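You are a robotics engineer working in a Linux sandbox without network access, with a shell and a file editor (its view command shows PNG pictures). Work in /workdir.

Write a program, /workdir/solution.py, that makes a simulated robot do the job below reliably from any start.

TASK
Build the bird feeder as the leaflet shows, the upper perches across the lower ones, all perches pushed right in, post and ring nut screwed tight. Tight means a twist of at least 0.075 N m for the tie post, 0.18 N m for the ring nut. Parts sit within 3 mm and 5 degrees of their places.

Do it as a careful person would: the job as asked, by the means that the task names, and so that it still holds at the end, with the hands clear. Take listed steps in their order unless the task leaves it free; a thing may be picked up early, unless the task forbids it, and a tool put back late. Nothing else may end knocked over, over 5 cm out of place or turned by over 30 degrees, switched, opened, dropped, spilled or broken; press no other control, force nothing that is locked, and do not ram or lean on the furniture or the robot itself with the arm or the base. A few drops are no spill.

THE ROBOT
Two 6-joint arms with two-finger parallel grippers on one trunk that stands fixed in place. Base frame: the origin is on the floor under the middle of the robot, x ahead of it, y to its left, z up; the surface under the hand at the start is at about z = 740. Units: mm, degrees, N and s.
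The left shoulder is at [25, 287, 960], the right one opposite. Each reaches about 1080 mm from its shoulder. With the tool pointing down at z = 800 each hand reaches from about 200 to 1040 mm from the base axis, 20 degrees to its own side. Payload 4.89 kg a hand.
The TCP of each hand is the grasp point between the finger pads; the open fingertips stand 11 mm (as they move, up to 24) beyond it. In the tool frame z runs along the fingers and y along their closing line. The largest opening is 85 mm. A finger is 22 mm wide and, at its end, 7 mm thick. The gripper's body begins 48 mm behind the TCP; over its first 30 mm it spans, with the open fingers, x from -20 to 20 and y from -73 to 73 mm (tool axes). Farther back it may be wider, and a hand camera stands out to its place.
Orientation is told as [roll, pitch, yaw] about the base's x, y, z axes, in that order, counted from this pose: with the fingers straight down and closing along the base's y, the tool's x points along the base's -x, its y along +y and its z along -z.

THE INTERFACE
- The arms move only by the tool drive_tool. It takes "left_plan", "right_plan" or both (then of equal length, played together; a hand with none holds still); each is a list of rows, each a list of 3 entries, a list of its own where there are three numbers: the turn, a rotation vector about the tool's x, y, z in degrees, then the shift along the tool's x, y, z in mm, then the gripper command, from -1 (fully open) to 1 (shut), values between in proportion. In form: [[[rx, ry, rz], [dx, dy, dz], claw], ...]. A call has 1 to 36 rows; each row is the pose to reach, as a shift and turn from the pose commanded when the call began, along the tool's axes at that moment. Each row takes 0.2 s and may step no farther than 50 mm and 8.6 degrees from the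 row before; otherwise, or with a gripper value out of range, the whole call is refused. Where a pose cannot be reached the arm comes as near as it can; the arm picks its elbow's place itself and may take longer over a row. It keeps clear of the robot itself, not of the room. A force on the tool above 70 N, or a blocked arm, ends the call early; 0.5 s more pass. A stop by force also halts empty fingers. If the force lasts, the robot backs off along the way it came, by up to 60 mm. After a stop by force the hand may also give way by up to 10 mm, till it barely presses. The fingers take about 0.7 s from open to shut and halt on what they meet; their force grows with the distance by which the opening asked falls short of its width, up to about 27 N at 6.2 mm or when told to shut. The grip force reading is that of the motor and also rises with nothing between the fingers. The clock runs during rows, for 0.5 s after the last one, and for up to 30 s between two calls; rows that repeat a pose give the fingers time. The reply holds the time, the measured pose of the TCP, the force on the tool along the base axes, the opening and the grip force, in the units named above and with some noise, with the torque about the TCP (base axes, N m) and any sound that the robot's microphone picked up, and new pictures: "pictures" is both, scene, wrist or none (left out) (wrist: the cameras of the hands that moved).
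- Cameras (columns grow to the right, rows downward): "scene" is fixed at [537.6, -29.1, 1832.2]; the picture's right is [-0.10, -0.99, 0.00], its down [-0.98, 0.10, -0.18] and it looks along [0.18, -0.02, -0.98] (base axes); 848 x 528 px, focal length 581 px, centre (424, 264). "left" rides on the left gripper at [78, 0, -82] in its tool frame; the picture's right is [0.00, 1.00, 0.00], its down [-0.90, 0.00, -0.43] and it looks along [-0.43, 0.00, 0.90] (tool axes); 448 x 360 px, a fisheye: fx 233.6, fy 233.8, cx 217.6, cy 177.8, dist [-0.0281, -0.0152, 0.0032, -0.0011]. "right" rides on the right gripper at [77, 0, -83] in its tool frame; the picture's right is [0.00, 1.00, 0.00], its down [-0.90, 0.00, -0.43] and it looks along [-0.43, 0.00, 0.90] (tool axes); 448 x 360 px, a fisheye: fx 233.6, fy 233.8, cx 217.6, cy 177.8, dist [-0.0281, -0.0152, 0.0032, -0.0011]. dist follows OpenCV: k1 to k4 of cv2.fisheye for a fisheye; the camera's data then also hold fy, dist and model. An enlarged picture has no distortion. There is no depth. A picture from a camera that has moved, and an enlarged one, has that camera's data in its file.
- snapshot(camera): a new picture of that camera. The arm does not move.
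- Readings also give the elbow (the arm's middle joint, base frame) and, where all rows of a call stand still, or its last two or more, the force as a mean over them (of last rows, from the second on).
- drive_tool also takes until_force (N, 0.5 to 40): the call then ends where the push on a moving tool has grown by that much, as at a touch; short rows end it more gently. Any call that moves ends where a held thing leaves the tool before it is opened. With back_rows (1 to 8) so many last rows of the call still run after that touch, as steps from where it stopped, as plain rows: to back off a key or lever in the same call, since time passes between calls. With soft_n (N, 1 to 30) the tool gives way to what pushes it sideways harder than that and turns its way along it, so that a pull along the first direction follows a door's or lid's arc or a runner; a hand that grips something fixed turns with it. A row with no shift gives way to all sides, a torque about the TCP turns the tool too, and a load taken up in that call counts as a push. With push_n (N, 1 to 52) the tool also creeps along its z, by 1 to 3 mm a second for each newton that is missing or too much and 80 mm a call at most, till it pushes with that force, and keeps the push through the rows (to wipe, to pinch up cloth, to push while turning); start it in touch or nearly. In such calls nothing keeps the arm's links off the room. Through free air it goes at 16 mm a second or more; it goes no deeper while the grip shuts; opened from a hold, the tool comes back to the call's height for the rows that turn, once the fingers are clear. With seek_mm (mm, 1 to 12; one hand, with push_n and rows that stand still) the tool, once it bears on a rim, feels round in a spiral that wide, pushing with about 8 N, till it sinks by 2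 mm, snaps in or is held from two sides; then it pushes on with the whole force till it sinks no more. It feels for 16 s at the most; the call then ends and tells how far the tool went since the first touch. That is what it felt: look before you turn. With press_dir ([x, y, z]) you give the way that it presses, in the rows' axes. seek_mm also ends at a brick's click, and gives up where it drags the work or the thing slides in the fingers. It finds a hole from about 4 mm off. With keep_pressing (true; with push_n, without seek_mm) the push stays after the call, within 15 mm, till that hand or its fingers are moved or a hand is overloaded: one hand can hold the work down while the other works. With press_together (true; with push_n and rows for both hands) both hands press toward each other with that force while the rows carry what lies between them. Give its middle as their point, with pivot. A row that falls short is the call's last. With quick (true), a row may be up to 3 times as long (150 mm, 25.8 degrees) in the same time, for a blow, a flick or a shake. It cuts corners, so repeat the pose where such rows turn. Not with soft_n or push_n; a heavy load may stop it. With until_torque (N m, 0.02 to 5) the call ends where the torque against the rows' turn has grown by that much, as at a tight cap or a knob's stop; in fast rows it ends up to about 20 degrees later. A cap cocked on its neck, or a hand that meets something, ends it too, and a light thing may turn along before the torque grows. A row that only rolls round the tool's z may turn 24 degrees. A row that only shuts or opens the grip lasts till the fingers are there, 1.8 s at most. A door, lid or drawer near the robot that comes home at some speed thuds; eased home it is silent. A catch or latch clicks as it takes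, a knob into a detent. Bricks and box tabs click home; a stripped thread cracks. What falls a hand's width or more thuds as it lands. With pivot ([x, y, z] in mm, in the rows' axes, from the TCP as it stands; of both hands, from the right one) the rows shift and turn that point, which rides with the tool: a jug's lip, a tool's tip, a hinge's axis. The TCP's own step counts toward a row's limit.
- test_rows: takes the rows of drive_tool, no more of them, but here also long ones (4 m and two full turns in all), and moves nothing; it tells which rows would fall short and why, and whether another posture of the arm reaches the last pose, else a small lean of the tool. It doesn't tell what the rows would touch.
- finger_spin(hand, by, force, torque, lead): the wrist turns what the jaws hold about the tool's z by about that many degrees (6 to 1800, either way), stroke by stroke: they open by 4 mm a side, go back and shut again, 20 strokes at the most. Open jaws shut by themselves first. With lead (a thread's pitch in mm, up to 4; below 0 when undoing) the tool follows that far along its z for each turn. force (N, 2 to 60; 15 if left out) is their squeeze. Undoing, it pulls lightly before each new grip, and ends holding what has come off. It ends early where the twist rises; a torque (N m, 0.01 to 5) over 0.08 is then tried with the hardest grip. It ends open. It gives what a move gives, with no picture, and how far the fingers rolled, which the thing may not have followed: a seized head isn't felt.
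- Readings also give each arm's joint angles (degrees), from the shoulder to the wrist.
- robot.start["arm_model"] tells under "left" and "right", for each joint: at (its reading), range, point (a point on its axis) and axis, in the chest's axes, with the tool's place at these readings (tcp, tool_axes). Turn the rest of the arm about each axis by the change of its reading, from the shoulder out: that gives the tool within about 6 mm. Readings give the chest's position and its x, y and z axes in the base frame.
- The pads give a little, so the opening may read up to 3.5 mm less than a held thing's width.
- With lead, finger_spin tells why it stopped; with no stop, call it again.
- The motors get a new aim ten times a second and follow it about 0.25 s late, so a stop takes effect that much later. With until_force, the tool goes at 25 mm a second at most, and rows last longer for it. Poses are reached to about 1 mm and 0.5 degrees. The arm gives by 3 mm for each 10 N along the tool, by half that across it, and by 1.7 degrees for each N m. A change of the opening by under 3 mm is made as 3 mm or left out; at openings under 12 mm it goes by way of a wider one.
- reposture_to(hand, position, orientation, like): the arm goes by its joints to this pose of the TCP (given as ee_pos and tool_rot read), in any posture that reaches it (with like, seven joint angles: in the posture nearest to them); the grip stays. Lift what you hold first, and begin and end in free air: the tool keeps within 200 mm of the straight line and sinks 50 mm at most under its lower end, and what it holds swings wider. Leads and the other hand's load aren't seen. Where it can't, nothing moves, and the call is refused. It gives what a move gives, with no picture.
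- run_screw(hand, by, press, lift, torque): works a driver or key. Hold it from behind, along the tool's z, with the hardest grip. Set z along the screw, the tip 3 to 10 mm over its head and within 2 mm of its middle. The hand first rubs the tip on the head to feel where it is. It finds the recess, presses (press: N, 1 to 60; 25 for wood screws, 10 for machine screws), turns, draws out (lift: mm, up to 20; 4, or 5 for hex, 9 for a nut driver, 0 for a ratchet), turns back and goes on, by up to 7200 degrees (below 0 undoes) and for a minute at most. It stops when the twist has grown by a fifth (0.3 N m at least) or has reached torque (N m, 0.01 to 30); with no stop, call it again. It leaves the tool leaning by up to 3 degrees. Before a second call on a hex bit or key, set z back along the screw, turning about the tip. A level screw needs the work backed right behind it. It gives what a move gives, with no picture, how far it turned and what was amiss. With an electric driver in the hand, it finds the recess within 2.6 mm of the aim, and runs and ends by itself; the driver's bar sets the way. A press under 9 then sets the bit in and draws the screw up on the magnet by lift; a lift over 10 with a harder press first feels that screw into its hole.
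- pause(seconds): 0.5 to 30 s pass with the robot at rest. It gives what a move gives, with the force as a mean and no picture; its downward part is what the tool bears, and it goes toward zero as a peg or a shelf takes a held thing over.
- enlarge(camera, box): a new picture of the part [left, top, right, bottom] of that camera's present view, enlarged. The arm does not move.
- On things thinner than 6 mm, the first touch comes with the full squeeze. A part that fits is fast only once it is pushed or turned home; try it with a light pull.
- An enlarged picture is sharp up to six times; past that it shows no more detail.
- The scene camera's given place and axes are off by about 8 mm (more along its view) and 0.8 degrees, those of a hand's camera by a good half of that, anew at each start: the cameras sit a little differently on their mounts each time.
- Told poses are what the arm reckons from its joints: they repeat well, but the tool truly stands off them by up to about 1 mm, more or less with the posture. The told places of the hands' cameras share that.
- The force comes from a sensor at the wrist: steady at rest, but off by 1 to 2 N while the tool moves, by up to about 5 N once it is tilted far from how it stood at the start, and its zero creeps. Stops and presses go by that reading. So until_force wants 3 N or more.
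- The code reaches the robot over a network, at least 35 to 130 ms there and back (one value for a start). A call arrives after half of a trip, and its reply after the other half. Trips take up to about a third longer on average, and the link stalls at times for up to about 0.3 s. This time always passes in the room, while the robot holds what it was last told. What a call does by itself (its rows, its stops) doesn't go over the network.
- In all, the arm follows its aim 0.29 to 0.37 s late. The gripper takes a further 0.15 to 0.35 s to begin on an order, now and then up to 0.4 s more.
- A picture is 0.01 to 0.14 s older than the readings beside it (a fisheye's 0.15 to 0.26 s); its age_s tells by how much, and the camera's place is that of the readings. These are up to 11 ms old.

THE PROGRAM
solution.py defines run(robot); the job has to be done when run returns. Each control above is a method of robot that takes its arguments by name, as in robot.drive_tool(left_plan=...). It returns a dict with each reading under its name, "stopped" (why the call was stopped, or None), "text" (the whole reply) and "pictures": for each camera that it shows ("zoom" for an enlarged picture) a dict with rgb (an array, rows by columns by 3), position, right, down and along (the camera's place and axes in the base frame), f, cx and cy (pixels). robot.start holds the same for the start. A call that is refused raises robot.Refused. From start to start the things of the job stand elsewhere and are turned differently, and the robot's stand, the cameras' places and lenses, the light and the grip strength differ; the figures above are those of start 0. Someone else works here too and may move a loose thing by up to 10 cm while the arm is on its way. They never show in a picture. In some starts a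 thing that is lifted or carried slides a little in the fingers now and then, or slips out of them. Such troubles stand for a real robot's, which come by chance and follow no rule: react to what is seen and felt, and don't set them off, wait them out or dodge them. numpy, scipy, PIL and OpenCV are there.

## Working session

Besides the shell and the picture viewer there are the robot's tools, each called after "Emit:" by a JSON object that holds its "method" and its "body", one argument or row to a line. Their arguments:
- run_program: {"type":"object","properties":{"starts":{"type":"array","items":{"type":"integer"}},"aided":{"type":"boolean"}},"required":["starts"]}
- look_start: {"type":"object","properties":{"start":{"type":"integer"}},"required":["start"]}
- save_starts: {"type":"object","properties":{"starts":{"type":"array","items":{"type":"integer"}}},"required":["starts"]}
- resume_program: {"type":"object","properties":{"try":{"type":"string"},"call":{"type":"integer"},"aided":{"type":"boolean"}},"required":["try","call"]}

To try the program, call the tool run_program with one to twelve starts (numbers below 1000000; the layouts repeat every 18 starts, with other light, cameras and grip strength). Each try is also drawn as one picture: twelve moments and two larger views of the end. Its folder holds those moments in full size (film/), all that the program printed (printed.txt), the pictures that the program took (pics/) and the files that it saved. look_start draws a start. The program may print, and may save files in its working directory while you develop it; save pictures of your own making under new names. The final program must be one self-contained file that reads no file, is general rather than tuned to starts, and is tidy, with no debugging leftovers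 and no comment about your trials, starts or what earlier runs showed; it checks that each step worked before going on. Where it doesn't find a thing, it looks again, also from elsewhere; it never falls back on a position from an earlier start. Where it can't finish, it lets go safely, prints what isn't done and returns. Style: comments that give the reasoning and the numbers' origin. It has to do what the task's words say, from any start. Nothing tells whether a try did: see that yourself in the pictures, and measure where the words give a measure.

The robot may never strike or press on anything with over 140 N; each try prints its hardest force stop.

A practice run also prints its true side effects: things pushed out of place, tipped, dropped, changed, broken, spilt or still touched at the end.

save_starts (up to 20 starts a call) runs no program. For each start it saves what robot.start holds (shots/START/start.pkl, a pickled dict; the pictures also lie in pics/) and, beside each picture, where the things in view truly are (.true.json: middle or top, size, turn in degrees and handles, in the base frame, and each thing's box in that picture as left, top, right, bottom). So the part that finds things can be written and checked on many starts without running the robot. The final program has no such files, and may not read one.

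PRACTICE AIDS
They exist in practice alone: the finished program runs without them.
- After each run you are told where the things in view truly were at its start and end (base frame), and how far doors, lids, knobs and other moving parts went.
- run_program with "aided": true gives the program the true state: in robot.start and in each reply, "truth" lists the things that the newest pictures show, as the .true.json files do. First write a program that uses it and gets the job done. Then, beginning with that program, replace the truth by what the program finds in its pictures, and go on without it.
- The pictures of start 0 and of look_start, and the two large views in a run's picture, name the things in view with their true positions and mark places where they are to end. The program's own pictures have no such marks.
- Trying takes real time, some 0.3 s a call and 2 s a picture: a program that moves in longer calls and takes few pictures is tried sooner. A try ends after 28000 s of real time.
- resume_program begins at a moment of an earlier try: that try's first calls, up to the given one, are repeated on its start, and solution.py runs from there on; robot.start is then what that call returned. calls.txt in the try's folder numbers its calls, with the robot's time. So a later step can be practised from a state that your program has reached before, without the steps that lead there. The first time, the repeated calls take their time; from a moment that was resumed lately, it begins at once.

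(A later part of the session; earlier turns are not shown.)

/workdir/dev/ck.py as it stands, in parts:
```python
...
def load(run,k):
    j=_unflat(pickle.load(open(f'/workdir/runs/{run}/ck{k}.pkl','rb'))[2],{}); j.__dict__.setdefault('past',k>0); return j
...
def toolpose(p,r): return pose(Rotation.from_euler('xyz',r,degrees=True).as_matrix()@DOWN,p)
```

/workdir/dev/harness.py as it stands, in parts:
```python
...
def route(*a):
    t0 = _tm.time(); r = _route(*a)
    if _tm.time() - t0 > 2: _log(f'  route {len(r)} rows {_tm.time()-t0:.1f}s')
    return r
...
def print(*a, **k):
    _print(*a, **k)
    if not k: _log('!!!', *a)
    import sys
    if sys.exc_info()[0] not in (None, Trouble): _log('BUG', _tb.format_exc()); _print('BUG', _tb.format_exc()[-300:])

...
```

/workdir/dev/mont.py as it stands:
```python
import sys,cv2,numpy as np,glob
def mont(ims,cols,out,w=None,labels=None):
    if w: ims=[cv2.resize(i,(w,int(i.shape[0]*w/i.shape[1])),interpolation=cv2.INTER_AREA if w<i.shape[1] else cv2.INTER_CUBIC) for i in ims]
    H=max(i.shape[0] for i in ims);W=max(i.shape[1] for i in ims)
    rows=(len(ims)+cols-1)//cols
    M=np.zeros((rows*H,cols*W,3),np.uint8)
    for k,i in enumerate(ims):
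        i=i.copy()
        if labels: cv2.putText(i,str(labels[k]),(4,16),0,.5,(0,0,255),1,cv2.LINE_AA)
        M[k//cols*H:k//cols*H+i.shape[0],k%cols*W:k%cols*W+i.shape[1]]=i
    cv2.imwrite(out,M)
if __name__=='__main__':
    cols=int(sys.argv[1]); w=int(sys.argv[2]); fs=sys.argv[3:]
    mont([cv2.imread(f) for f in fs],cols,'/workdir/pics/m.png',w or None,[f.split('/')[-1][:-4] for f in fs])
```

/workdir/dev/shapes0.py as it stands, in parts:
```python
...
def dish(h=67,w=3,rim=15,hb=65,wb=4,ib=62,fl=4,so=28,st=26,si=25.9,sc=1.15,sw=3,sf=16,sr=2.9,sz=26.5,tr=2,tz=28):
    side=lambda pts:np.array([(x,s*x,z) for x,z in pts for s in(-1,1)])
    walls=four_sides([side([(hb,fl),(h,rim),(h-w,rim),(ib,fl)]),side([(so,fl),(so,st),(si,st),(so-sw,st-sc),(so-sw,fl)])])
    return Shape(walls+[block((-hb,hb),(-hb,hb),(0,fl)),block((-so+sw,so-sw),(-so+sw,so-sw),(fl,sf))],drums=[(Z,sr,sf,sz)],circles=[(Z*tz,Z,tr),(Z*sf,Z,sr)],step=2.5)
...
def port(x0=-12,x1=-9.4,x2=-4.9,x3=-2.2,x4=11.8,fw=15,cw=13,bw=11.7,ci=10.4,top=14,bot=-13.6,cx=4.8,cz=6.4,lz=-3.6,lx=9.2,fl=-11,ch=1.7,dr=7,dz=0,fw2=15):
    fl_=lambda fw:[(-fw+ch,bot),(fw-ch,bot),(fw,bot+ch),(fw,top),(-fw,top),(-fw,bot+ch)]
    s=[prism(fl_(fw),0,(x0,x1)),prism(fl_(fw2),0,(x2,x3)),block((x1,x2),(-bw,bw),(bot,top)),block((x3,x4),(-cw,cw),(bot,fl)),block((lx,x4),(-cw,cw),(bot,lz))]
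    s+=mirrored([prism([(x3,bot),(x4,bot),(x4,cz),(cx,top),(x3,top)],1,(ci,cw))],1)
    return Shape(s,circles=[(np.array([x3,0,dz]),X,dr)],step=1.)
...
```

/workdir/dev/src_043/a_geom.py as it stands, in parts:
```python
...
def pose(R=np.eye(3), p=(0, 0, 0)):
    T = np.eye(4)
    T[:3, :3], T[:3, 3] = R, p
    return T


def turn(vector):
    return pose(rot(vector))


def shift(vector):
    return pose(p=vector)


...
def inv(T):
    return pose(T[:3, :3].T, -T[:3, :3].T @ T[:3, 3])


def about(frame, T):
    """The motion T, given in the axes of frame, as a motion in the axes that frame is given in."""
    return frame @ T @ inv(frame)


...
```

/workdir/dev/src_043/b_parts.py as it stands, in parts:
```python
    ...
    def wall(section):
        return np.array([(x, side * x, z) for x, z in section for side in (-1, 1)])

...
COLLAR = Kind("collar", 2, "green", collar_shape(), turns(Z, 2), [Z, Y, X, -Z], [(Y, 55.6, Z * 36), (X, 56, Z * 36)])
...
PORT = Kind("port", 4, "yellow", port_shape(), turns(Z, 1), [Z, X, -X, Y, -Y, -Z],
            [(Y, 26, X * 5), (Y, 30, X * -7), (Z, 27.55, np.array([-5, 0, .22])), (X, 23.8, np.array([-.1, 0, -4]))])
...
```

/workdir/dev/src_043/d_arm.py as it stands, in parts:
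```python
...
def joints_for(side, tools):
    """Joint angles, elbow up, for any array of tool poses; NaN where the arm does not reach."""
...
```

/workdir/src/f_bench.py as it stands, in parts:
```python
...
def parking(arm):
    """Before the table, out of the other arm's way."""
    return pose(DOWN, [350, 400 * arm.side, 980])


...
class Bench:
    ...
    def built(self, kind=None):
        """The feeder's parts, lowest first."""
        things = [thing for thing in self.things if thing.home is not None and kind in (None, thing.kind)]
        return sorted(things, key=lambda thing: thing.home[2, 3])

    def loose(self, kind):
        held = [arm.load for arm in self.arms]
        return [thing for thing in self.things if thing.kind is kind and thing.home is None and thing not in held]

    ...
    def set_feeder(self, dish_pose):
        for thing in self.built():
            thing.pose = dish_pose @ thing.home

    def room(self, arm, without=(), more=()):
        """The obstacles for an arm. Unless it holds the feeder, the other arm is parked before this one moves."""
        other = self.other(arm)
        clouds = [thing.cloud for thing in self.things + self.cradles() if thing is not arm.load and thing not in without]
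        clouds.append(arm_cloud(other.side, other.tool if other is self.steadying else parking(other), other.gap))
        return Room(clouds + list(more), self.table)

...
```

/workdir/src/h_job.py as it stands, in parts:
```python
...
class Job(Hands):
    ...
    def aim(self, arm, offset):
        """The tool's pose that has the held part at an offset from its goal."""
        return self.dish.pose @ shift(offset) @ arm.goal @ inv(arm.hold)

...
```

```bash
cd /workdir && W=170 ./lg 045_start213 18 18 | head -75
```

```text
=== 18 last look at the perches call 601 sim 1568s real
 #602 1572s l 10 p[742.5 211. 872.8] r[27. -41. -119.] F[-0.3 -0.9 -0.3] g67.3
 #603 fit dish 0.55 n602 at [695.1 6.8 753.2] moved [0. -1. -0.2 0. 0.2 -0.1]
 #604 fit perch 0.49 n104 at [744. 7.1 773.1] moved [-0.2 -0.1 -0.3 -0.9 0. 0.4]
 #604 fit perch 0.59 n109 at [747.5 7.2 772.9] moved [-0.3 3.4 -0.5 -0.9 0. 0.4]
 #604 fit perch 0.57 n109 at [747.5 6.9 772.8] moved [-5.7 -0. 2.9 -0. -5.8 0. ]
 #605 1576s l 6 p[644.1 208.6 874. ] r[27. -42. -119.] F[-0.1 -0.7 -0.8] g67.3
 #606 fit dish 0.65 n588 at [695.3 7.2 753.3] moved [0.2 0.5 0.1 -0. -0.1 0.1]
 #607 fit perch 0.34 n131 at [646.4 6.8 773.9] moved [0.2 0.1 0.2 -0.7 -0. 0.5]
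 #607 fit perch 0.34 n130 at [646.5 6.8 773.9] moved [0.2 0.1 0.2 -0.6 -0. 0.5]
 #607 fit perch 0.38 n123 at [646.4 6.5 773.8] moved [-9.2 0.5 3. -0. -7.5 1.2]
 #608 1582s l 24 p[562.9 54.7 944. ] r[0. -45. 0.] F[-0.7 -1.7 -0.6] g67.3
 #609 fit dish 0.53 n683 at [694.7 7. 753.6] moved [-0.6 -0.3 0.4 -0. 0. -0. ]
 #610 fit perch 0.65 n109 at [695. 56.3 862.7] moved [-0.5 0.2 0.7 0. 0.2 -0. ]
 #610 fit perch 0.66 n109 at [695. 56.4 862.7] moved [-0.6 0.2 0.7 0. 0.2 0.1]
 #610 fit perch 0.66 n111 at [695.1 56.4 862.7] moved [-8.6 -0.3 3.7 -0. -7.1 -0.1]
 #611 1588s l 17 p[350.7 399.5 979.6] r[-0. -0. -0.] F[-0.2 0.1 -0.2] g67.3
 #612 1592s r 17 p[497.8 -43.8 966.9] r[-0. -45. 0.] F[-0.2 0.4 -0.8] g36.9
 #613 fit dish 0.41 n711 at [692.7 6.8 753.2] moved [-2. -0.1 -0.4 0. 0.1 0.1]
 #614 fit perch 0.49 n98 at [693.9 -42.6 862.6] moved [0.2 0.4 1.1 0. -0.4 0.2]
 #614 fit perch 0.59 n83 at [694. -41.4 862.6] moved [-1. 0.5 1.2 0. -0.4 0.2]
 #614 fit perch 0.59 n84 at [694.1 -41.4 862.6] moved [-10.3 0.5 3.9 -0. -7.2 0.8]
 plan L 0.0 z[-0. 0. -1.] x[-0.9 0.5 0. ]
 #615 1597s r 17 p[349.9 -399.9 979. ] r[0. -0. 0.] F[0.7 -1.4 -0.1] g36.9
 #616 1602s l 21 p[694.6 7. 1069.9] r[-0. 0. -30.] F[-0.2 -0.1 -0.2] g67.3
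 #617 1603s l 1 p[694.7 7.1 1069.9] r[-0. 0. -30.] F[-0.2 0.3 -0.1] g35.3
 #618 fit roof 0.53 n511 at [695.6 7.1 954. ] moved [2. 0.7 1.8 -0.1 -0.4 0. ]
 plan L 0.1 z[0. 0. -1.] x[-0.9 0.5 -0. ]
 #619 1605s l 2 p[694.5 7.1 1072.9] r[0. 0. -30.] F[0. -0.2 -0.4] g35.3
 #620 1609s l 16 {'until_force': 5} p[695.3 6.7 1008. ] r[0. -0. -30.] F[0. -0.7 0.1] g35.3
 #621 1610s l 1 p[695.1 6.2 1008.1] r[-0. -0. -29.] F[-1. -2.7 0.4] g23.6
 #622 1612s l 7 p[695.9 6.9 1024.5] r[-0. -0. -30.] F[-0.2 -0.6 -9.3] g23.6
 #623 1619s l 31 p[691.3 5.2 1025.4] r[-0. -0. -119.] F[0. -0.2 -8.8] g23.6
 #624 1622s l 10 {'until_force': 4} p[691.1 5.2 1008.2] r[-0. -0. -119.] F[-1.2 0.3 -5.3] g23.6
 #625 1623s l 1 p[691. 5.2 1007.3] r[-0. -0. -119.] F[-0.3 -0.2 -0.1] g34.4
 #626 1626s l 9 p[691.2 5.3 1072. ] r[-0. -0. -119.] F[-0.3 -0.7 -0.4] g34.4
 #627 fit roof 0.58 n509 at [692.9 6.8 954. ] moved [0.6 2.5 1. -0.1 0.2 -0. ]
 plan L None
 plan L None
!!! last look at the perches: there is no safe way to take hold of the collar
 #628 1629s r pause {'seconds': 0.5} p[350. -399.9 979. ] r[0. -0. 0.] F[0.5 -1.5 0. ] g36.9
 #629 1630s r pause {'seconds': 0.5} p[350. -399.9 979. ] r[0. -0. 0.] F[0.4 -1.2 0.1] g36.9
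 #630 1635s l 21 p[711.8 239.1 1149.3] r[0. -8. -0.] F[-0.3 -0.9 -0.1] g34.4
 #631 1636s l 1 p[711.8 239.1 1149.3] r[0. -8. -0.] F[-0.2 -0.9 0.1] g85.2
 #647 1642s l 15 p[350.4 399.4 979.1] r[0. -0. 0.] F[-0.3 0. 0. ] g85.2
 #648 1646s r 15 p[713.8 -241. 1147.4] r[0. -8. -0.] F[0.1 -0.5 -0.3] g36.9
 #649 1647s r 1 p[713.7 -241.1 1147.5] r[0. -8. -0.] F[0.1 -0.5 -0.2] g85.2
 #664 fit feeder 0.41 n914 at [692.8 5.2 879.7] moved [0.2 0.7 -0.7 0.2 -0. -0.1]
 #664 fit feeder 0.25 n963 at [690.1 5. 879.8] moved [-2.7 -0.2 -0.6 -0.1 0. -0.1]
 plan L None
 plan L None
!!! last look at the perches: there is no safe way to take hold of the collar
 #665 1656s r pause {'seconds': 0.5} p[713.7 -241.1 1147.5] r[0. -8. -0.] F[0.1 -0.7 -0.5] g85.2
 #666 1657s r pause {'seconds': 0.5} p[713.7 -241.1 1147.5] r[0. -8. -0.] F[0.1 -0.6 -0.3] g85.2
 #667 1660s r 15 p[352. -402.3 978.7] r[-0. -0. 0.] F[0.2 -1.3 0. ] g85.2
 #668 1665s l 20 p[796.5 149.8 1148.1] r[0. -8. 0.] F[-0.9 -0.7 0. ] g85.2
 #684 1671s l 20 p[350.5 401.1 980.5] r[-0. 0. -0.] F[-0.3 -0.6 -0.1] g85.2
 #685 1676s r 20 p[797.6 -150.2 1146.6] r[-0. -8. -0.] F[0. -1.5 -0.6] g85.2
 #700 fit feeder 0.41 n621 at [692.7 5.2 880.2] moved [0. -0.1 0.8 0.1 0.1 0.1]
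 #700 fit feeder 0.29 n717 at [690.2 5.2 880.4] moved [-2.5 0.1 1.1 0.2 0.1 -0.1]
 plan L None
 plan L None
!!! last look at the perches: there is no safe way to take hold of the collar
 #701 1684s r pause {'seconds': 0.5} p[797.5 -150. 1146.6] r[-0. -8. -0.] F[0.1 -1.6 -0.6] g85.2
 #702 1685s r pause {'seconds': 0.5} p[797.5 -150. 1146.6] r[-0. -8. -0.] F[0. -1.4 -0.6] g85.2
 #703 1690s r 20 p[352.1 -400.6 978.9] r[0. -0. 0.] F[0.4 -1.4 0.1] g85.2
 #704 1694s l 15 p[712.3 240.3 1148.8] r[-0. -8. 0.] F[-0.6 -0.4 -0.1] g85.2
 #720 1699s l 15 p[349.7 399.6 981.3] r[0. -0. 0.] F[-0.2 -0.4 0.4] g85.2
 #721 1702s r 15 p[713.5 -241.6 1148.6] r[0. -8. -0.] F[-0.5 -1.3 -0.3] g85.2
 #736 fit feeder 0.42 n921 at [692.8 5.6 879.8] moved [0. 0.6 0.4 0.1 0.1 -0.1]
 #736 fit feeder 0.25 n955 at [690.2 5.7 879.8] moved [-2.7 0.4 0.4 0.1 0.2 0. ]
 plan L None
 plan L None
!!! last look at the perches: there is no safe way to take hold of the collar
 #737 1710s r pause {'seconds': 0.5} p[713.4 -241.7 1148.6] r[0. -8. -0.] F[-0.5 -1.3 -0.4] g85.2
```

```bash
cd /workdir && cat dev/ck.py dev/ed.py && sed -n 120,170p dev/harness.py
```

```text
"""load a checkpoint offline"""
from lab import *
import lab
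_KINDS = {k.name + str(k.count): k for k in KINDS + [DISH, LEAFLET, HOLDER, FOOT, CRADLE]}; _KINDS["holder1"]=HOLDER
def _unflat(o, memo):
    if o[0] == '@robot': return None
    if o[0] == '@pic':
        d = pickle.load(open(o[1], 'rb')); return Picture(cv2.imdecode(d[0], 1), *d[1:])
    if o[0] == '@kind': return _KINDS[o[1]]
    if o[0] == '@ref': return memo[o[1]]
    if o[0] == '@obj':
        x = memo[o[1]] = object.__new__(getattr(lab,o[2]))
        for k, v in o[3].items(): setattr(x, k, _unflat(v, memo))
        return x
    if o[0] == '@dict': return dict(_unflat(v, memo) for v in o[1])
    if o[0] == '@seq': return {'list': list, 'tuple': tuple}[o[1]](_unflat(v, memo) for v in o[2])
    return o[1]
def load(run,k):
    j=_unflat(pickle.load(open(f'/workdir/runs/{run}/ck{k}.pkl','rb'))[2],{}); j.__dict__.setdefault('past',k>0); return j
def callpic(run,call):
    """the zoom picture of a call number, with the told camera"""
    calls=[l.split() for l in open(f'/workdir/runs/{run}/calls.txt')]; k=[int(c[0]) for c in calls if c[-1]=='enlarge'].index(call)
    fs=sorted(glob.glob(f'/workdir/runs/{run}/pics/*_zoom.json'),key=lambda f:int(os.path.basename(f).split('_')[0])); f=fs[k]
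    return Picture.told({**json.load(open(f)),'rgb':cv2.imread(f[:-4]+'png')[:,:,::-1].copy()})
def toolpose(p,r): return pose(Rotation.from_euler('xyz',r,degrees=True).as_matrix()@DOWN,p)
def _p(f): return '/workdir/'+f if '/' in f else f'/workdir/src/{f}.py'
def sub(f,a,b,n=1):
    f=_p(f); s=open(f).read(); assert s.count(a)>=1,(f,a); open(f,'w').write(s.replace(a,b) if n==0 else s.replace(a,b,n))
def between(f,a,b,new):
    f=_p(f); s=open(f).read(); i=s.index(a); j=s.index(b,i); open(f,'w').write(s[:i]+new+s[j:])
            break
        try:
            if not job.work(ROUNDS): print('GAVE UP', k, left[0][0]); job.finish(); break
        except Exception:
            _log(_tb.format_exc()); print('FAILED', k, left[0][0], _tb.format_exc()[-400:]); break
    _log('mounts', [six(a.mount).round(2).tolist() for a in job.arms])
_print = print
def print(*a, **k):
    _print(*a, **k)
    if not k: _log('!!!', *a)
    import sys
    if sys.exc_info()[0] not in (None, Trouble): _log('BUG', _tb.format_exc()); _print('BUG', _tb.format_exc()[-300:])

_short_of = Job.short_of
def _so(self, arm, out):
    d = _short_of(self, arm, out); _log('   left', round(d, 1)); return d
Job.short_of = _so
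```

```bash
cd /workdir && W=150 ./lg 045_start213 6 7 | grep -v "plan " | grep -A40 -E "left [0-9-]" | grep -vE "^--" | head -90; echo; W=150 ./lg 045_start215 18 18 | grep -E "fit perch|fit dish" | head -16
```

```text
 left -1.6
 #261 628s r 19 {'until_force': 12} p[694.5 -51.7 793.3] r[-0. -15. 89.] F[0.9 -1.3 0.7] g11.5 STOP: the force on the tool changed by as much as was a
 #262 629s r 1 p[693.7 -52.8 793.3] r[-0. -15. 89.] F[1. -0.7 1.1] g22.3
 #263 632s r 9 p[693. -68.9 856.1] r[-0. -15. 89.] F[1.3 -0.8 0.4] g22.3
 #264 633s l 1 p[695.4 27.2 801.9] r[-0. 59. 90.] F[-0.5 -0.2 -0.4] g67.3
 #265 636s l 9 p[695.2 82.5 834.9] r[-0. 59. 90.] F[-0.1 -0.4 -1. ] g67.3
 #266 641s l 20 p[350.5 400.3 979.8] r[-0. 0. -0.] F[0.1 0.1 0. ] g66.7
 #267 647s r 25 p[562.9 -45.5 857.6] r[1. -45. -0.] F[0.7 1.2 -0.2] g22.3
 #268 fit dish 0.45 n620 at [693.9 10.7 753.9] moved [-0.1 5.7 -0.1 0. 0. 0.2]
 #269 fit perch 0.38 n102 at [693.9 -38.4 774.6] moved [-0.2 0.1 0.4 0.3 0. 0.2]
 #269 fit perch 0.38 n102 at [693.9 -38.4 774.6] moved [-0.2 0.1 0.4 0.3 0. 0.2]
 #269 fit perch 0.38 n102 at [694.2 -39. 774.5] moved [-8.6 0.5 3.3 -0. -7.1 0.8]
=== 7 perch 2 call 269 sim 647s real
 #270 652s r 18 p[349.8 -399.9 980.8] r[-0. 0. -0.] F[0.1 -0.3 -0.7] g22.3
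 #271 657s l 24 p[695.4 11.3 1011. ] r[0. -0. 15.] F[0.1 0.1 0. ] g66.7
 #272 659s l 1 p[695.4 11.3 1011.1] r[0. -0. 15.] F[0.1 0.4 -0.1] g23.9
 #273 fit dish 0.57 n618 at [696.4 10.9 753.5] moved [2.5 0.2 -0.5 -0. -0. -0. ]
 #274 660s l 2 p[696.6 10.2 1010.4] r[0. -0. 15.] F[0. 0.7 0.1] g23.9
 #275 664s l 15 {'until_force': 5} p[696.9 10.8 945.5] r[0. 0. 15.] F[-0.2 -0.1 0.3] g23.9
 #276 665s l 1 p[697. 10.7 945.5] r[0. 0. 15.] F[0.3 -0.9 0. ] g12.7
 #277 667s l 7 p[697.1 10.8 962.3] r[0. 0. 15.] F[0.2 0.1 -5.7] g12.7
 #278 674s l 28 p[691.5 4.7 962.9] r[-0. 0. -153.] F[-0.1 0.1 -4.8] g12.7
 #279 675s l 3 p[690.9 3.8 962.1] r[0. 0. -165.] F[0. 0.3 -5. ] g12.7
 #280 678s l 10 {'until_force': 4} p[691.8 3.7 945.7] r[0. 0. -165.] F[0.7 -0.7 -1.8] g12.7
 #281 679s l 1 p[690.9 4.5 944.6] r[0. 0. -165.] F[-0.1 0. 0.5] g23.6
 #282 682s l 9 p[690.9 4.5 1009.3] r[0. 0. -165.] F[0.1 0.1 -0.4] g23.6
 #283 fit dish 0.56 n673 at [694.4 4.9 754. ] moved [1.8 1.8 -0. 0. -0. -0. ]
 #284 689s l 28 p[696.5 40.7 1011. ] r[-39. 6. 0.] F[0.3 -0.5 -0.4] g23.6
 #285 694s l 22 p[694.1 77.2 834.7] r[-0. 60. 90.] F[-1. -0.7 -0.5] g23.6
 #286 696s l 1 p[694.1 77.2 834.7] r[-0. 60. 90.] F[-0.6 -0.7 -0.5] g67.3
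 #287 fit dish 0.50 n478 at [694.5 5.4 753.2] moved [0.2 0.5 -0.8 0.1 0.1 -0.1]
 #288 698s l 2 p[694.1 77.1 834.8] r[0. 60. 90.] F[-0.5 -0.7 -0.6] g67.3
 #289 701s l 15 {'until_force': 5} p[695.2 20.4 803.4] r[0. 60. 90.] F[-0.2 0. -0.9] g67.3
 #290 703s l 1 p[695. 20.8 803.1] r[1. 60. 91.] F[-0.4 -0.1 -0.9] g56.1
 #291 711s r 19 p[762.7 -213.8 840.4] r[0. -18. 89.] F[1.3 -1.5 1. ] g22.3
 #292 fit perch 0.52 n159 at [765. -183.3 763. ] moved [1. -1.9 0.8 -3.8 0.1 -0.8]
 #292 fit perch 0.52 n158 at [765. -182.3 761.9] moved [-0. -0.1 0. -0.1 0. -0. ]
 #292 fit perch 0.24 n159 at [764.6 -174.5 754.9] moved [-0.4 1.1 0. 0. 0. -0.1]
 #293 713s r 2 p[764.2 -212.7 842.3] r[0. -15. 88.] F[0.3 -0.8 0.5] g22.3
 #294 717s r 16 {'until_force': 5} p[764.3 -196.3 779.3] r[0. -15. 88.] F[1.4 -1.1 0.9] g22.3
 #295 718s r 1 p[764.3 -196.3 779.3] r[0. -15. 88.] F[1.3 -0.9 0.7] g11.5
 left -2.0
 #302 732s r 19 {'until_force': 12} p[694.4 -52.9 793.5] r[0. -14. 90.] F[1.4 -1.7 0.4] g11.5 STOP: the force on the tool changed by as much as was as
 #303 733s r 1 p[693.7 -52.3 793.7] r[0. -15. 90.] F[1.4 -1.3 0.7] g22.3
 #304 736s r 9 p[693.5 -69.3 855.8] r[0. -15. 90.] F[1.4 -0.4 0.5] g22.3
 #305 737s l 1 p[695.2 25.9 803.1] r[1. 60. 90.] F[-0.4 -0.4 -0.7] g66.7
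 #306 739s l 9 p[695.2 81.8 835.8] r[1. 60. 91.] F[-0.4 -0.3 -1. ] g66.7
 #307 745s l 21 p[351.1 400.4 980.6] r[0. 0. -0.] F[0.2 0.1 -0.5] g66.7
 #308 750s r 25 p[562.6 -46. 857.7] r[-0. -45. 0.] F[1.1 1.2 -0.6] g22.3
 #309 fit dish 0.28 n620 at [690.9 10.1 753.3] moved [-3.2 5.2 -0.8 -0. 0. 0.2]
 #310 fit perch 0.22 n92 at [691.6 -38.8 775.2] moved [0.6 0.1 1.6 -0.8 -0. 0.3]
 #310 fit perch 0.24 n92 at [691.6 -39.4 775.2] moved [0.6 -0.5 1.6 -0.8 -0. 0.3]
 #310 fit perch 0.32 n92 at [691.6 -39.4 775.5] moved [-9. 0.5 4.8 -0. -7.2 0.4]
 #311 753s r 3 p[493.9 -40.3 879.1] r[0. -45. 0.] F[0.7 2.1 -0.5] g22.3
 #312 fit dish 0.49 n551 at [693.6 10. 753.7] moved [2.6 -0. 0.3 -0. 0.1 -0. ]
 #313 fit perch 0.46 n99 at [693.9 -39. 774.7] moved [0.3 -0.1 0.8 -0.5 -0. 0.2]
 #313 fit perch 0.46 n99 at [693.9 -39. 774.7] moved [0.3 -0.1 0.8 -0.6 -0. 0.2]
 #313 fit perch 0.47 n101 at [694. -39. 774.7] moved [-9.3 0.4 3.7 -0. -7.4 0.5]

 #583 fit dish 0.52 n575 at [661.2 -142.6 754.3] moved [0.9 -0. 0.5 -0. 0.1 0.1]
 #584 fit perch 0.49 n90 at [710.2 -141.4 774.7] moved [-0. -0.2 0.3 0. -0.4 -0.4]
 #584 fit perch 0.55 n92 at [712.1 -141.4 774.6] moved [-2. -0.1 0.2 0. -0.4 -0.4]
 #584 fit perch 0.50 n96 at [712.3 -140.8 774.1] moved [-7.1 0.7 3. -0. -5.2 1.1]
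 #586 fit dish 0.38 n691 at [661. -142.5 753.6] moved [-0.1 0.2 -0.7 -0.1 0.1 0.1]
 #587 fit perch 0.33 n122 at [612.5 -143.4 774.6] moved [-0.3 -0.2 0.4 0. -0.2 0.3]
 #587 fit perch 0.33 n121 at [612.5 -143.4 774.6] moved [-0.3 -0.2 0.4 0. -0.2 0.3]
 #587 fit perch 0.32 n107 at [612.6 -143.2 774.5] moved [-9.6 -0.4 3.2 0. -6.9 -0.5]
 #589 fit dish 0.48 n681 at [661.8 -142.6 753.3] moved [0.8 -0.1 -0.3 0.2 0. -0. ]
 #590 fit perch 0.55 n99 at [663.7 -191.2 862.4] moved [-0.3 -0.4 0.9 0.6 0. -0. ]
 #590 fit perch 0.56 n91 at [663.7 -191.2 862.4] moved [-0.3 -0.4 0.9 0.5 0. 0.2]
 #590 fit perch 0.56 n98 at [663.8 -191.1 862.4] moved [-9.8 0.4 3.7 -0. -7.5 0.1]
 #592 fit dish 0.47 n683 at [661.4 -142.5 753.2] moved [-0.4 0.1 -0. 0. -0. -0.1]
 #593 fit perch 0.55 n99 at [661.2 -93.7 862.5] moved [-0.3 0. 0.8 -0.4 0. -0.1]
 #593 fit perch 0.58 n103 at [661.1 -91.8 862.4] moved [-0.3 -1.9 0.7 -0.4 0. -0.1]
 #593 fit perch 0.58 n106 at [661.3 -91.8 862.3] moved [-7.4 -0.5 3.9 0. -7.3 -0.4]
```

```bash
cd /workdir && W=165 ./lg 045_start217 11 11 | grep -vE "pause|fit (perch|tube|roof|washer|ring|collar)|r\[-?0\. -?[0-9]\. -?0\.\]" | sed -n 1,150p
```

```text
=== 11 port 4 call 399 sim 897s real
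 plan L 0.1 z[-0. 0. -1.] x[-1. -0.3 0. ]
 #400 903s l 23 p[707.9 15.6 1010.6] r[0. 0. 15.] F[-0.9 0. 1.3] g36.8
 #401 905s l 1 p[707.9 15.6 1010.6] r[0. 0. 15.] F[-0.6 0.1 1. ] g24.0
 #402 fit dish 0.57 n476 at [707.8 15.4 753.2] moved [-0.3 -0.3 -1. 0. -0. 0. ]
 plan L 0.1 z[0. 0. -1.] x[-1. -0.3 -0. ]
 #403 906s l 2 p[708. 15.6 1010.6] r[-0. 0. 15.] F[-0.4 -0.3 1. ] g24.0
 #404 910s l 16 {'until_force': 5} p[708.1 15.3 945. ] r[-0. 0. 15.] F[-0.8 0.1 0.8] g24.0
 #405 912s l 1 p[708.1 15. 945. ] r[0. -0. 15.] F[-0.4 -0.2 1.2] g12.8
 #406 914s l 7 p[707.8 15.1 962. ] r[0. -0. 15.] F[-0.2 0. -5.7] g12.8
 #407 921s l 28 p[707.9 16.3 961.2] r[-0. -0. -153.] F[-0.3 0.1 -5.9] g12.8
 #408 922s l 3 p[708. 16.6 963. ] r[0. -0. -165.] F[-0.7 0. -5.8] g12.8
 #409 925s l 10 {'until_force': 4} p[707.7 16. 945. ] r[0. -0. -165.] F[0.1 -0.4 -2.8] g12.8
 #410 926s l 1 p[707.2 16.3 943.7] r[0. -0. -165.] F[-0.6 0. 0.8] g23.6
 #411 929s l 9 p[707.5 17.1 1008.8] r[0. -0. -165.] F[-0.6 0.3 0.4] g23.6
 #412 fit dish 0.54 n472 at [706.3 16.4 753.8] moved [-2.3 1.4 -0.2 0. 0. -0.2]
 plan L 8.1 z[-0.5 -0.2 -0.9] x[-0.8 -0.3 0.5] z[-0. -0.5 -0.9] x[-0. -0.9 0.5]
 plan L 8.1 z[-0.5 -0.2 -0.9] x[-0.8 -0.3 0.5] z[-0. -0.5 -0.9] x[-0. -0.9 0.5]
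 #413 937s l 30 p[837. 411.4 865.3] r[-8. 25. -1.] F[-1.7 0.1 0. ] g23.6
 #414 939s l 5 p[830.5 463. 833.5] r[0. 30. 22.] F[-2.3 0.2 -0.1] g23.6
 #415 940s l 1 p[830.5 462.9 833.4] r[0. 30. 22.] F[-2. 0.2 -0.3] g36.8
 #416 fit port 0.74 n300 at [780.8 444.1 763.7] moved [0.9 1.5 0.4 0.1 -0.1 0.3]
 recognised port 0.68 at [780.8 444.1 763.7] up [-0. -0. 1.]
 #416 fit port 0.73 n302 at [780.7 444.1 763. ] moved [0. 0. 0.2 0. -0. -0. ]
 plan L 8.5 z[-0.5 -0.2 -0.9] x[-0.8 -0.3 0.5] z[-0. -0.5 -0.9] x[-0. -0.9 0.5]
 #417 942s l 2 p[830.7 464.3 833.3] r[0. 30. 22.] F[-2.4 -0.1 -0.2] g36.8
 #418 946s l 15 {'until_force': 5} p[800.7 452.7 776.6] r[0. 30. 22.] F[-2. 0.2 0.4] g36.8
 #419 948s l 1 p[800.6 452.7 776.7] r[0. 30. 22.] F[-1.8 0.1 0.6] g26.0
 #420 951s l 9 p[800.6 452.5 821.7] r[0. 30. 22.] F[-2.1 0. -0.7] g26.0
 plan L 1.5 z[-0. -0.5 -0.9] x[-0. -0.9 0.5]
 #421 955s l 26 p[710.6 75.6 1132. ] r[0. 30. 89.] F[-0.9 -0.1 -0.4] g0.0 heard: thud STOP: the held thing left the tool
!!! port 4: the port slipped out of the left hand
 #423 958s l 1 p[710.5 75.5 1132.3] r[0. 30. 89.] F[-0.7 0.2 -0.4] g36.8
 #424 960s l 9 p[710.9 107.7 1188.5] r[0. 30. 89.] F[-1. -0.6 -0.3] g36.8
 #460 fit feeder 0.35 n1184 at [706.6 16. 865.5] moved [-0.3 -0.9 0.7 -0.2 0.3 0. ]
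 #460 fit feeder 0.31 n1210 at [707.1 15.1 866.3] moved [0.3 -1.4 1.4 -0.1 0.2 0.4]
 recognised ring nut 0.39 at [748.6 38.9 758.2] up [0.5 0.8 -0. ]
 recognised ring nut 0.39 at [749.9 36.7 751.7] up [0.6 0.8 -0. ]
 recognised ring nut 0.37 at [750.9 63.9 753.5] up [0.8 0.6 -0.2]
 recognised ring nut 0.38 at [686.2 -341.9 754.8] up [0.9 -0.1 -0.3]
 recognised ring nut 0.38 at [748.6 38.9 758.2] up [0.5 0.8 -0. ]
 recognised ring nut 0.37 at [686.2 -341.9 754.8] up [0.9 -0.1 -0.3]
 #462 1016s l 16 p[708.6 119.8 945.9] r[-27. -42. -56.] F[-0.8 -0.5 -0.3] g85.2
 #463 fit dish 0.54 n541 at [706.4 16.7 754.1] moved [0.4 1.1 0.1 -0.2 -0.1 0. ]
 #464 fit port 0.06 n504 at [706.9 50.1 888.2] moved [0. -0.7 0.4 0.1 0. 0.1]
 #464 fit port 0.05 n495 at [706.9 50.2 887.5] moved [0.1 -0.6 -0.3 0.1 0. 0.1]
 #464 fit port 0.22 n538 at [693.3 44.1 900.1] moved [-6. 12.9 12.3 -0.4 2.6 8.7]
 #465 1020s l 13 p[646.2 90. 945.2] r[27. -41. -69.] F[2. -0.8 1.7] g85.2
 #466 fit dish 0.58 n616 at [705.7 16.4 754. ] moved [-0.7 -0.3 -0.1 0.1 0.1 -0.1]
 #467 fit port 0.11 n475 at [705.4 49.3 887.7] moved [-0.3 0.4 0. -0. -0. 0.2]
 #467 fit port 0.11 n475 at [705.4 49.3 887.7] moved [-0.3 0.4 0. -0. -0. 0.2]
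 #467 fit port 0.16 n477 at [706.4 46.3 899.4] moved [-3.3 -0.6 11.6 -1.6 1.2 -12.8]
 #468 1025s l 13 p[696.5 119.9 944.4] r[28. -42. -119.] F[-0.7 -0.9 -0.2] g85.2
 #469 fit dish 0.51 n543 at [706.3 16.8 754.4] moved [0.6 0.4 0.4 -0.1 -0. 0. ]
 #470 fit port 0.06 n480 at [705.9 50.2 888.3] moved [-0. 0.5 0.2 0.1 0. -0. ]
 #470 fit port 0.06 n481 at [705.9 50.3 888.4] moved [0. 0.5 0.3 0.1 0. -0. ]
 #470 fit port 0.20 n548 at [694.1 47.9 897.5] moved [-2.4 12.2 9.4 0.1 0.4 -0.7]
!!! port 4: the port is not in its place
 #505 fit feeder 0.40 n887 at [706.5 16.3 864.6] moved [-0.3 -1.1 -0.9 -0.1 0.2 0. ]
 #505 fit feeder 0.37 n771 at [707.4 16.4 865.1] moved [0.8 -0.9 -0.3 -0.1 0.1 0.3]
 recognised port 0.36 at [768.3 52.2 772.9] up [-0. 1. 0.2]
 recognised port 0.33 at [767.7 66.2 759.7] up [-0. 1. -0.2]
 recognised port 0.38 at [755.9 64.9 758.2] up [-1. -0.1 0. ]
 plan L None
 #507 1081s l 21 p[790.9 139. 817.4] r[-28. -42. -81.] F[-1.8 -0.6 -0.8] g85.2
 #508 fit port 0.13 n360 at [766.2 66.4 756.1] moved [10.3 1.5 -2.1 -1.3 0.5 4.3]
 #508 fit port 0.39 n250 at [779.5 64.5 771.4] moved [-0.9 1. -3. -1.1 0. 0.4]
 plan L None
 plan L 37.6 z[-0.2 -0.6 -0.8] x[-0.2 0.8 -0.6] z[-0.4 0.6 -0.7] x[-0.4 0.6 0.7]
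 plan R None
 plan L 37.6 z[-0.2 -0.6 -0.8] x[-0.2 0.8 -0.6] z[-0.4 0.6 -0.7] x[-0.4 0.6 0.7]
 #510 1090s l 3 p[797.5 118.2 833.1] r[-20. -35. -78.] F[-1.5 -0.3 -0.8] g85.2
 #511 1091s l 1 p[797.5 118.3 833.2] r[-20. -35. -78.] F[-1.7 -0.3 -1. ] g41.6
 #512 fit port 0.33 n271 at [793.7 62.7 772.1] moved [14.2 -1.8 0.7 2.8 -1.6 -0.9]
 plan L 37.8 z[-0.2 -0.6 -0.8] x[-0.1 0.8 -0.5] z[-0.4 0.6 -0.7] x[-0.4 0.6 0.7]
 #514 1094s l 2 p[812. 113.4 837.1] r[-18. -32. -80.] F[-1.7 -0.6 -0.8] g41.6
 #515 1098s l 16 {'until_force': 5} p[797. 77.3 784.5] r[-18. -33. -80.] F[-1.7 -0.6 -0.4] g41.6
 #516 1100s l 1 p[797.1 77.4 784.4] r[-18. -33. -80.] F[-1.5 -0.6 -0.4] g0.0
 #517 1102s l 1 p[797. 77.4 784.4] r[-18. -33. -80.] F[-1.6 -0.7 -0.6] g40.8
 #518 1104s l 9 p[810.7 113.7 837. ] r[-18. -33. -80.] F[-1.7 -0.8 -1.3] g41.2
!!! port 4: the jaws shut to 0 mm on a part of 30 mm
 #554 fit feeder 0.41 n1093 at [706.5 16.2 865.3] moved [-0.1 -0. 0.3 -0.3 0.3 0. ]
 #554 fit feeder 0.33 n1166 at [707.2 15.5 866.2] moved [0.7 -0.3 1.2 -0.1 0.2 0.3]
 #554 fit port 0.03 n400 at [794.3 62.2 772.4] moved [0.6 -0.5 0.3 0.1 -0.1 0.1]
 recognised port 0.32 at [755.5 64.4 757.7] up [-0.9 0.3 -0.2]
 plan L None
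 #556 1145s l 21 p[790.5 137.4 818.1] r[-27. -42. -81.] F[-2. -0.5 -0.4] g85.2
 #557 fit port 0.03 n271 at [754.8 64.7 757.3] moved [-0.6 0.2 -0.4 0.2 -0.5 -0.1]
 #557 fit port 0.37 n250 at [776.5 100.8 762.4] moved [0. 0. 0. 0.1 -0. -0. ]
 plan L None
 plan L 9.1 z[-0.3 -0.1 -1. ] x[0. -1. 0.1] z[-0.3 0. -1. ] x[-1. 0. 0.3]
 plan R None
 plan L 9.1 z[-0.3 -0.1 -1. ] x[0. -1. 0.1] z[-0.3 0. -1. ] x[-1. 0. 0.3]
 #559 1158s l 28 p[797.5 113.1 846.7] r[15. 13. 72.] F[-2.3 0. -0.2] g85.2
 #560 1159s l 5 p[802. 110.8 849.4] r[16. 3. 91.] F[-2. 0.1 0.5] g85.2
 #561 1161s l 1 p[802. 110.8 849.4] r[16. 3. 91.] F[-1.8 0.1 0.4] g41.6
 #562 fit port 0.09 n325 at [775.2 94.3 760.6] moved [-1.3 -6.4 -1.8 2.6 -4.2 4.3]
 #562 fit port 0.46 n237 at [774. 96.4 757. ] moved [-0.1 -1.2 -0.3 -0.4 -0. 0.1]
 plan L 12.5 z[-0.2 -0.5 -0.8] x[0.1 -0.8 0.5] z[0.6 0.4 -0.7] x[-0.6 -0.4 -0.7]
 #564 1166s l 10 p[792.3 142.9 835.4] r[16. 31. 98.] F[-1.9 -0.7 -0.1] g41.6
 #565 fit port 0.38 n304 at [772.7 102.1 756.4] moved [-1.3 5.7 -0.6 -0.6 -3. 0.1]
 plan L 11.7 z[-0.1 -0.5 -0.8] x[0.1 -0.8 0.5] z[0.6 0.4 -0.7] x[-0.6 -0.4 -0.7]
 #567 1169s l 2 p[786.9 150.9 835.7] r[12. 32. 97.] F[-1.4 -0.9 -0.4] g41.6
 #568 1173s l 16 {'until_force': 5} p[777.6 114.9 782.3] r[12. 32. 97.] F[-1.7 -0.3 0. ] g41.6
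 #569 1174s l 1 p[777.4 115. 782.1] r[12. 32. 96.] F[-1.4 -0.7 -0.3] g0.0
 #570 1176s l 1 p[777.4 115. 782.1] r[12. 32. 96.] F[-1.4 -0.4 -0.2] g40.8
 #571 1179s l 9 p[786.6 150.1 835.8] r[12. 32. 96.] F[-1.5 -0.7 -0.7] g40.8
!!! port 4: the jaws shut to 0 mm on a part of 30 mm
 #607 fit feeder 0.38 n904 at [706.6 16.2 865.1] moved [0.4 0.1 0.1 -0.2 0.1 -0.1]
 #607 fit feeder 0.24 n785 at [707.3 16.7 864.5] moved [1.1 0.9 -0.5 -0.1 0.1 0.2]
 #607 fit port 0.08 n357 at [766.6 99.5 756.8] moved [-6.1 -2.7 0.4 -0. -0.7 0.5]
 recognised port 0.33 at [768.4 59. 761.5] up [-0. 0.9 0.4]
 recognised port 0.44 at [756. 65.7 760.8] up [-1. 0.3 -0. ]
 plan L None
 #609 1228s l 21 p[762.2 108.2 853.5] r[0. -20. -100.] F[-0.9 0.1 0.1] g85.2
 #610 fit port 0.27 n250 at [757.1 68.7 758.2] moved [1.1 3. -2.6 -1.9 4.4 -0.4]
 plan L None
 plan L 39.5 z[-0. -0.3 -0.9] x[-1. 0. 0.] z[-0. -0. -1.] x[-0.9 -0.5 0. ]
 plan R None
 plan L 39.5 z[-0. -0.3 -0.9] x[-1. 0. 0.] z[-0. -0. -1.] x[-0.9 -0.5 0. ]
 #612 1240s l 25 p[765.6 100.7 846.5] r[-20. 2. -0.] F[-0.9 -0.6 0. ] g85.2
 #613 1242s l 1 p[765.7 100.7 846.7] r[-20. 2. -0.] F[-0.9 -0.6 0. ] g41.2
 #614 fit port 0.37 n290 at [750.9 68.1 756.6] moved [-6.1 -0.6 -1.6 5.2 -0.8 -0.6]
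 plan L 42.4 z[-0.3 -0.2 -0.9] x[-1. 0.1 0.3] z[-0.3 0. -1. ] x[-1. 0. 0.3]
 #616 1246s l 6 p[771.4 91.2 844.2] r[-15. 16. -4.] F[-1.5 0.3 0. ] g41.2
 #617 1250s l 15 {'until_force': 5} p[756.5 78.2 794.5] r[-16. 16. -5.] F[-1.6 0.2 0.8] g41.6 STOP: the force on the tool changed by as much as was asked
 #618 1252s l 6 p[772.1 91.5 845.3] r[-15. 16. -4.] F[-2. 0. -0.5] g41.2
!!! port 4: a finger met something on its way in
 #654 fit feeder 0.42 n1094 at [706.4 16.3 865.5] moved [-0.6 0.1 0.5 -0.3 0.3 0.1]
 #654 fit feeder 0.33 n1165 at [707.4 15.6 865.9] moved [0.5 -0.3 0.9 -0.1 0.2 0.3]
 plan L None
 plan L 41.7 z[-0. -0.5 -0.9] x[-0. 0.9 -0.5] z[0.2 0.1 -1. ] x[-0.8 -0.5 -0.3]
 plan R None
 plan L 41.7 z[-0. -0.5 -0.9] x[-0. 0.9 -0.5] z[0.2 0.1 -1. ] x[-0.8 -0.5 -0.3]
 #656 1288s l 20 p[754.1 109.5 839.4] r[-2. -30. -90.] F[-1.3 -0.1 0. ] g85.2
 #657 1290s l 1 p[754.1 109.7 839.5] r[-2. -30. -90.] F[-1.2 -0.2 -0.2] g39.2
 #658 fit port 0.23 n360 at [755.7 78.4 747.1] moved [4.8 10.2 -9.5 5.3 0.2 -1.4]
!!! port 4: a port is not where it was
 #694 fit feeder 0.41 n1129 at [706.2 16.4 865.6] moved [-0.1 0.1 0.6 -0.3 0.3 0.1]
 #694 fit feeder 0.37 n1090 at [707. 15.5 866.5] moved [0.8 -0.4 1.5 -0.1 0.2 0.3]
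 #696 1327s l 17 p[607.5 84.4 901.1] r[0. -20. -25.] F[0.7 0. 1.2] g84.8
 #698 1332s l 19 p[817.4 95.7 926.1] r[-21. 14. 20.] F[-1.5 -0.2 -0.1] g84.8
 recognised port 0.34 at [768.1 63.1 757.6] up [-0.1 -1. -0.2]
 recognised port 0.36 at [756.2 65.4 758.6] up [-1. -0.1 0.1]
 #700 1344s l 26 p[763. 108.5 849.4] r[-0. -20. -100.] F[-1.2 -0.1 0.2] g84.8
 #701 fit port 0.25 n299 at [770.6 70.4 754.9] moved [14.4 5. -3.7 -1.4 3.8 -0.8]
!!! port 4: a port is not where it was
 #736 fit feeder 0.42 n1092 at [706.4 16.2 865.8] moved [0.2 -0.3 0.8 -0.3 0.3 -0.1]
 #736 fit feeder 0.34 n1170 at [706.9 15.7 866.1] moved [0.8 -0.3 1.1 -0. 0.2 0.2]
 recognised port 0.32 at [693. -344.5 758. ] up [-1. -0.3 0. ]
```

```bash
cd /workdir && ls runs/045_start217/fits | awk '$1>="0460"' | tr '\n' ' '; cd dev; python3 mont.py 3 420 ../runs/045_start217/fits/0463_dish.jpg ../runs/045_start217/fits/0466_dish.jpg ../runs/045_start217/fits/0508_port.jpg ../runs/045_start217/fits/0557_port.jpg ../runs/045_start217/fits/0610_port.jpg ../runs/045_start217/fits/0614_port.jpg
```

```text
0460_perch.jpg 0460_ringnut.jpg 0460_tube.jpg 0460_washer.jpg 0463_dish.jpg 0464_port.jpg 0466_dish.jpg 0467_port.jpg 0469_dish.jpg 0470_port.jpg 0505_perch.jpg 0505_tube.jpg 0505_washer.jpg 0508_port.jpg 0509_ringnut.jpg 0512_port.jpg 0513_ringnut.jpg 0554_perch.jpg 0554_port.jpg 0554_tube.jpg 0554_washer.jpg 0557_port.jpg 0558_ringnut.jpg 0562_port.jpg 0563_ringnut.jpg 0565_port.jpg 0566_ringnut.jpg 0607_perch.jpg 0607_port.jpg 0607_tube.jpg 0607_washer.jpg 0610_port.jpg 0611_ringnut.jpg 0614_port.jpg 0615_ringnut.jpg 0654_perch.jpg 0654_tube.jpg 0654_washer.jpg 0658_port.jpg 0694_perch.jpg 0694_tube.jpg 0694_washer.jpg 0701_port.jpg 0736_perch.jpg 0736_tube.jpg 0736_washer.jpg 0738_port.jpg 0741_port.jpg 0783_perch.jpg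 0783_port.jpg 0783_tube.jpg 0783_washer.jpg 0787_port.jpg 0790_port.jpg 
```

View /workdir/pics/m.png

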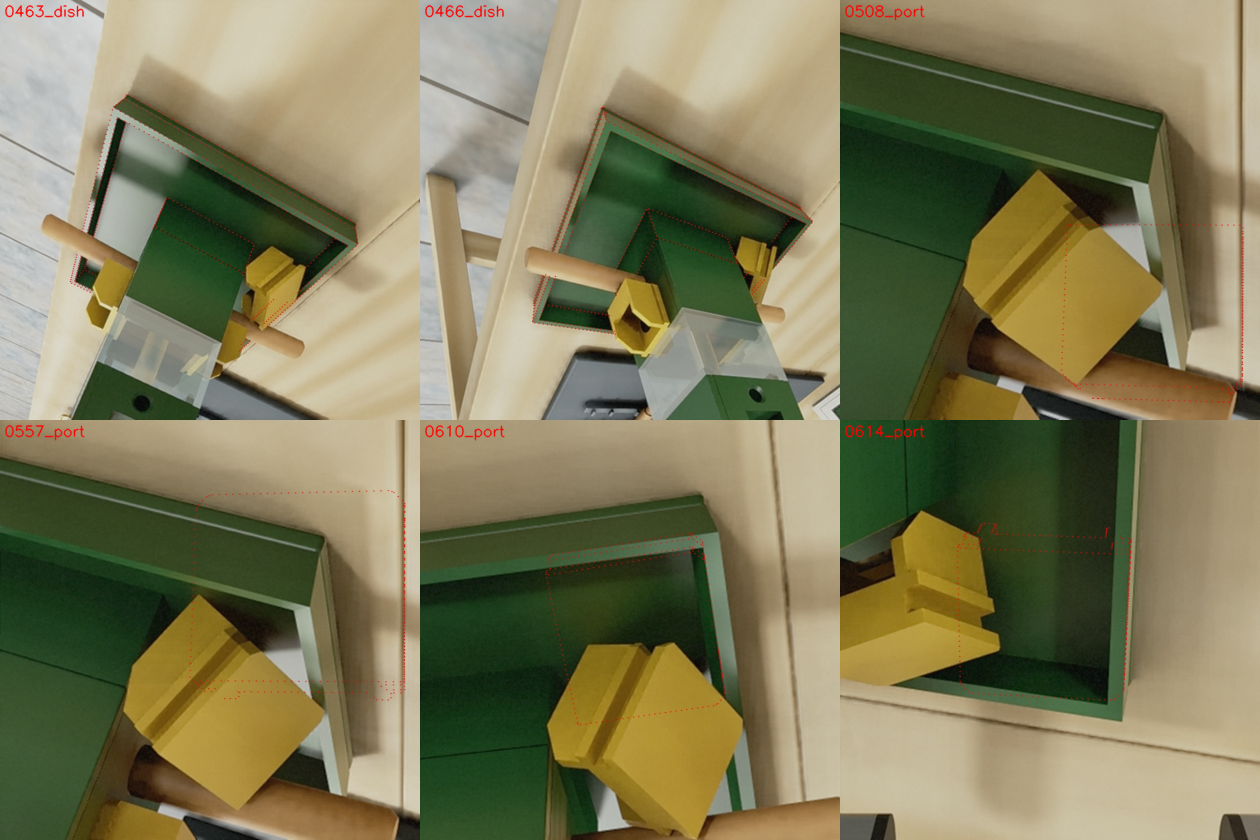

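```bash
cd /workdir/dev && cat lab.py | head -30; cat > t_route.py <<'E'
from ck import *
import time
j=load('045_start217',11)
arm=j.left; port=j.loose(PORT)[0]
collar=j.built(COLLAR)[1]
j.set_feeder(about(shift(j.dish.pose[:3,3]),turn(Z*180))@j.dish.pose)
walls=[collar.home@S for S in COLLAR.alike]; wall=max(walls,key=lambda W:(j.dish.pose@W)[1,0])
home=wall@shift([33.17,0,41.55])
t0=toolpose([800.6,452.7,776.7],[0,30,22]); arm.load=port; arm.hold=inv(t0)@port.pose; arm.goal=home; arm.gap=26
arm.tool=toolpose([800.6,452.5,821.7],[0,30,22]); arm.joints=joints_for(1,arm.tool); j.right.tool=parking(j.right)
tgt=j.aim(arm,Z*43); print(tgt[:3,3].round(), joints_for(1,tgt).round(), arm.joints.round())
t=time.time(); r=route(arm,tgt,j.room(arm)); print(time.time()-t,len(r)); print(np.array([T[:3,3] for T in r]).round().tolist())
E
python3 t_route.py; grep -n "^421 \|^420 " ../runs/045_start217/calls.txt | cut -c1-200
```

```text
"""offline helpers on top of the real sources"""
import sys,pickle,inspect,glob,json,time,os
sys.path.insert(0,'/workdir/dev')
from mont import mont
for _f in sorted(glob.glob('/workdir/src/[a-y]_*.py')): exec(compile(open(_f).read(),_f,'exec'))
np.set_printoptions(precision=2,suppress=True,linewidth=200)
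def draw(p,items,scale=2,g=.6):
    im=((p.rgb[:,:,::-1]/255.)**g*255).astype(np.uint8)
    im=cv2.resize(im,None,fx=scale,fy=scale,interpolation=cv2.INTER_CUBIC if scale>1 else cv2.INTER_AREA)
    for k,(sh,T,*bl) in enumerate(items):
        for x,y in p.lines(sh,T,*bl)[1]:
            cv2.circle(im,(int(((x+.5)*scale-.5)*16),int(((y+.5)*scale-.5)*16)),12,[(0,0,255),(255,0,255),(255,255,0)][k%3],-1,cv2.LINE_AA,4)
    return im
def lines5(p,shape,T,blockers=()):
    eye=apply(inv(T),p.eye); P,xy,ac,l=p.lines(shape,T,blockers)
    allp=apply(T,shape.points+shape.radii[:,None]*unit(np.cross(shape.directions,shape.points-eye)))
    return P,xy,ac,l,cKDTree(allp).query(P)[1]
def defaults(fn): return {k:float(v.default) for k,v in inspect.signature(fn).parameters.items()}
def shapefit(fn,par,free,pics,Ts,iters=(4,3,3,2,2,2),view_sigma=(.5,.5,.5,.3,.3,.3),blockers=None):
    par=dict(par); T0=[T.copy() for T in Ts]; Ts=list(Ts); n=len(free); m=len(pics); p0=np.array([par[k] for k in free])
    for r in iters:
        sh=fn(**par); D=[]
        for k in free:
            s2=fn(**{**par,k:par[k]+.004})
            f=lambda s:np.c_[s.points,s.radii,np.abs(s.directions)]
            dist,j=cKDTree(f(s2)).query(f(sh))
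            D.append(np.where(dist[:,None]<.02,np.c_[s2.points[j]-sh.points,s2.radii[j]-sh.radii]/.004,0))
        D=np.array(D).reshape(n,len(sh.points),4); Js=[];O=[];S=[]
        for v,(p,T) in enumerate(zip(pics,Ts)):
            P,xy,ac,l,idx=lines5(p,sh,T,blockers[v] if blockers else ()); o,s,_=p.edges_near(xy,ac,r)
[707.  72. 945.] [  8.  32.  85. 121.  61.  99.] [-14.  62.  40.  72.  86.   7.]
0.2664320468902588 25
[[802.0, 443.0, 829.0], [806.0, 425.0, 843.0], [809.0, 397.0, 865.0], [811.0, 369.0, 887.0], [811.0, 340.0, 909.0], [809.0, 312.0, 931.0], [805.0, 284.0, 954.0], [799.0, 255.0, 976.0], [792.0, 227.0, 999.0], [782.0, 200.0, 1022.0], [771.0, 173.0, 1044.0], [758.0, 146.0, 1067.0], [742.0, 121.0, 1090.0], [725.0, 96.0, 1112.0], [713.0, 80.0, 1127.0], [707.0, 72.0, 1135.0], [707.0, 72.0, 1126.0], [708.0, 71.0, 1108.0], [708.0, 71.0, 1081.0], [707.0, 72.0, 1063.0], [707.0, 72.0, 1055.0], [708.0, 72.0, 1024.0], [707.0, 72.0, 995.0], [707.0, 72.0, 969.0], [707.0, 72.0, 945.0]]
420:420 950.9 s drive_tool
421:421 955.0 s drive_tool
```

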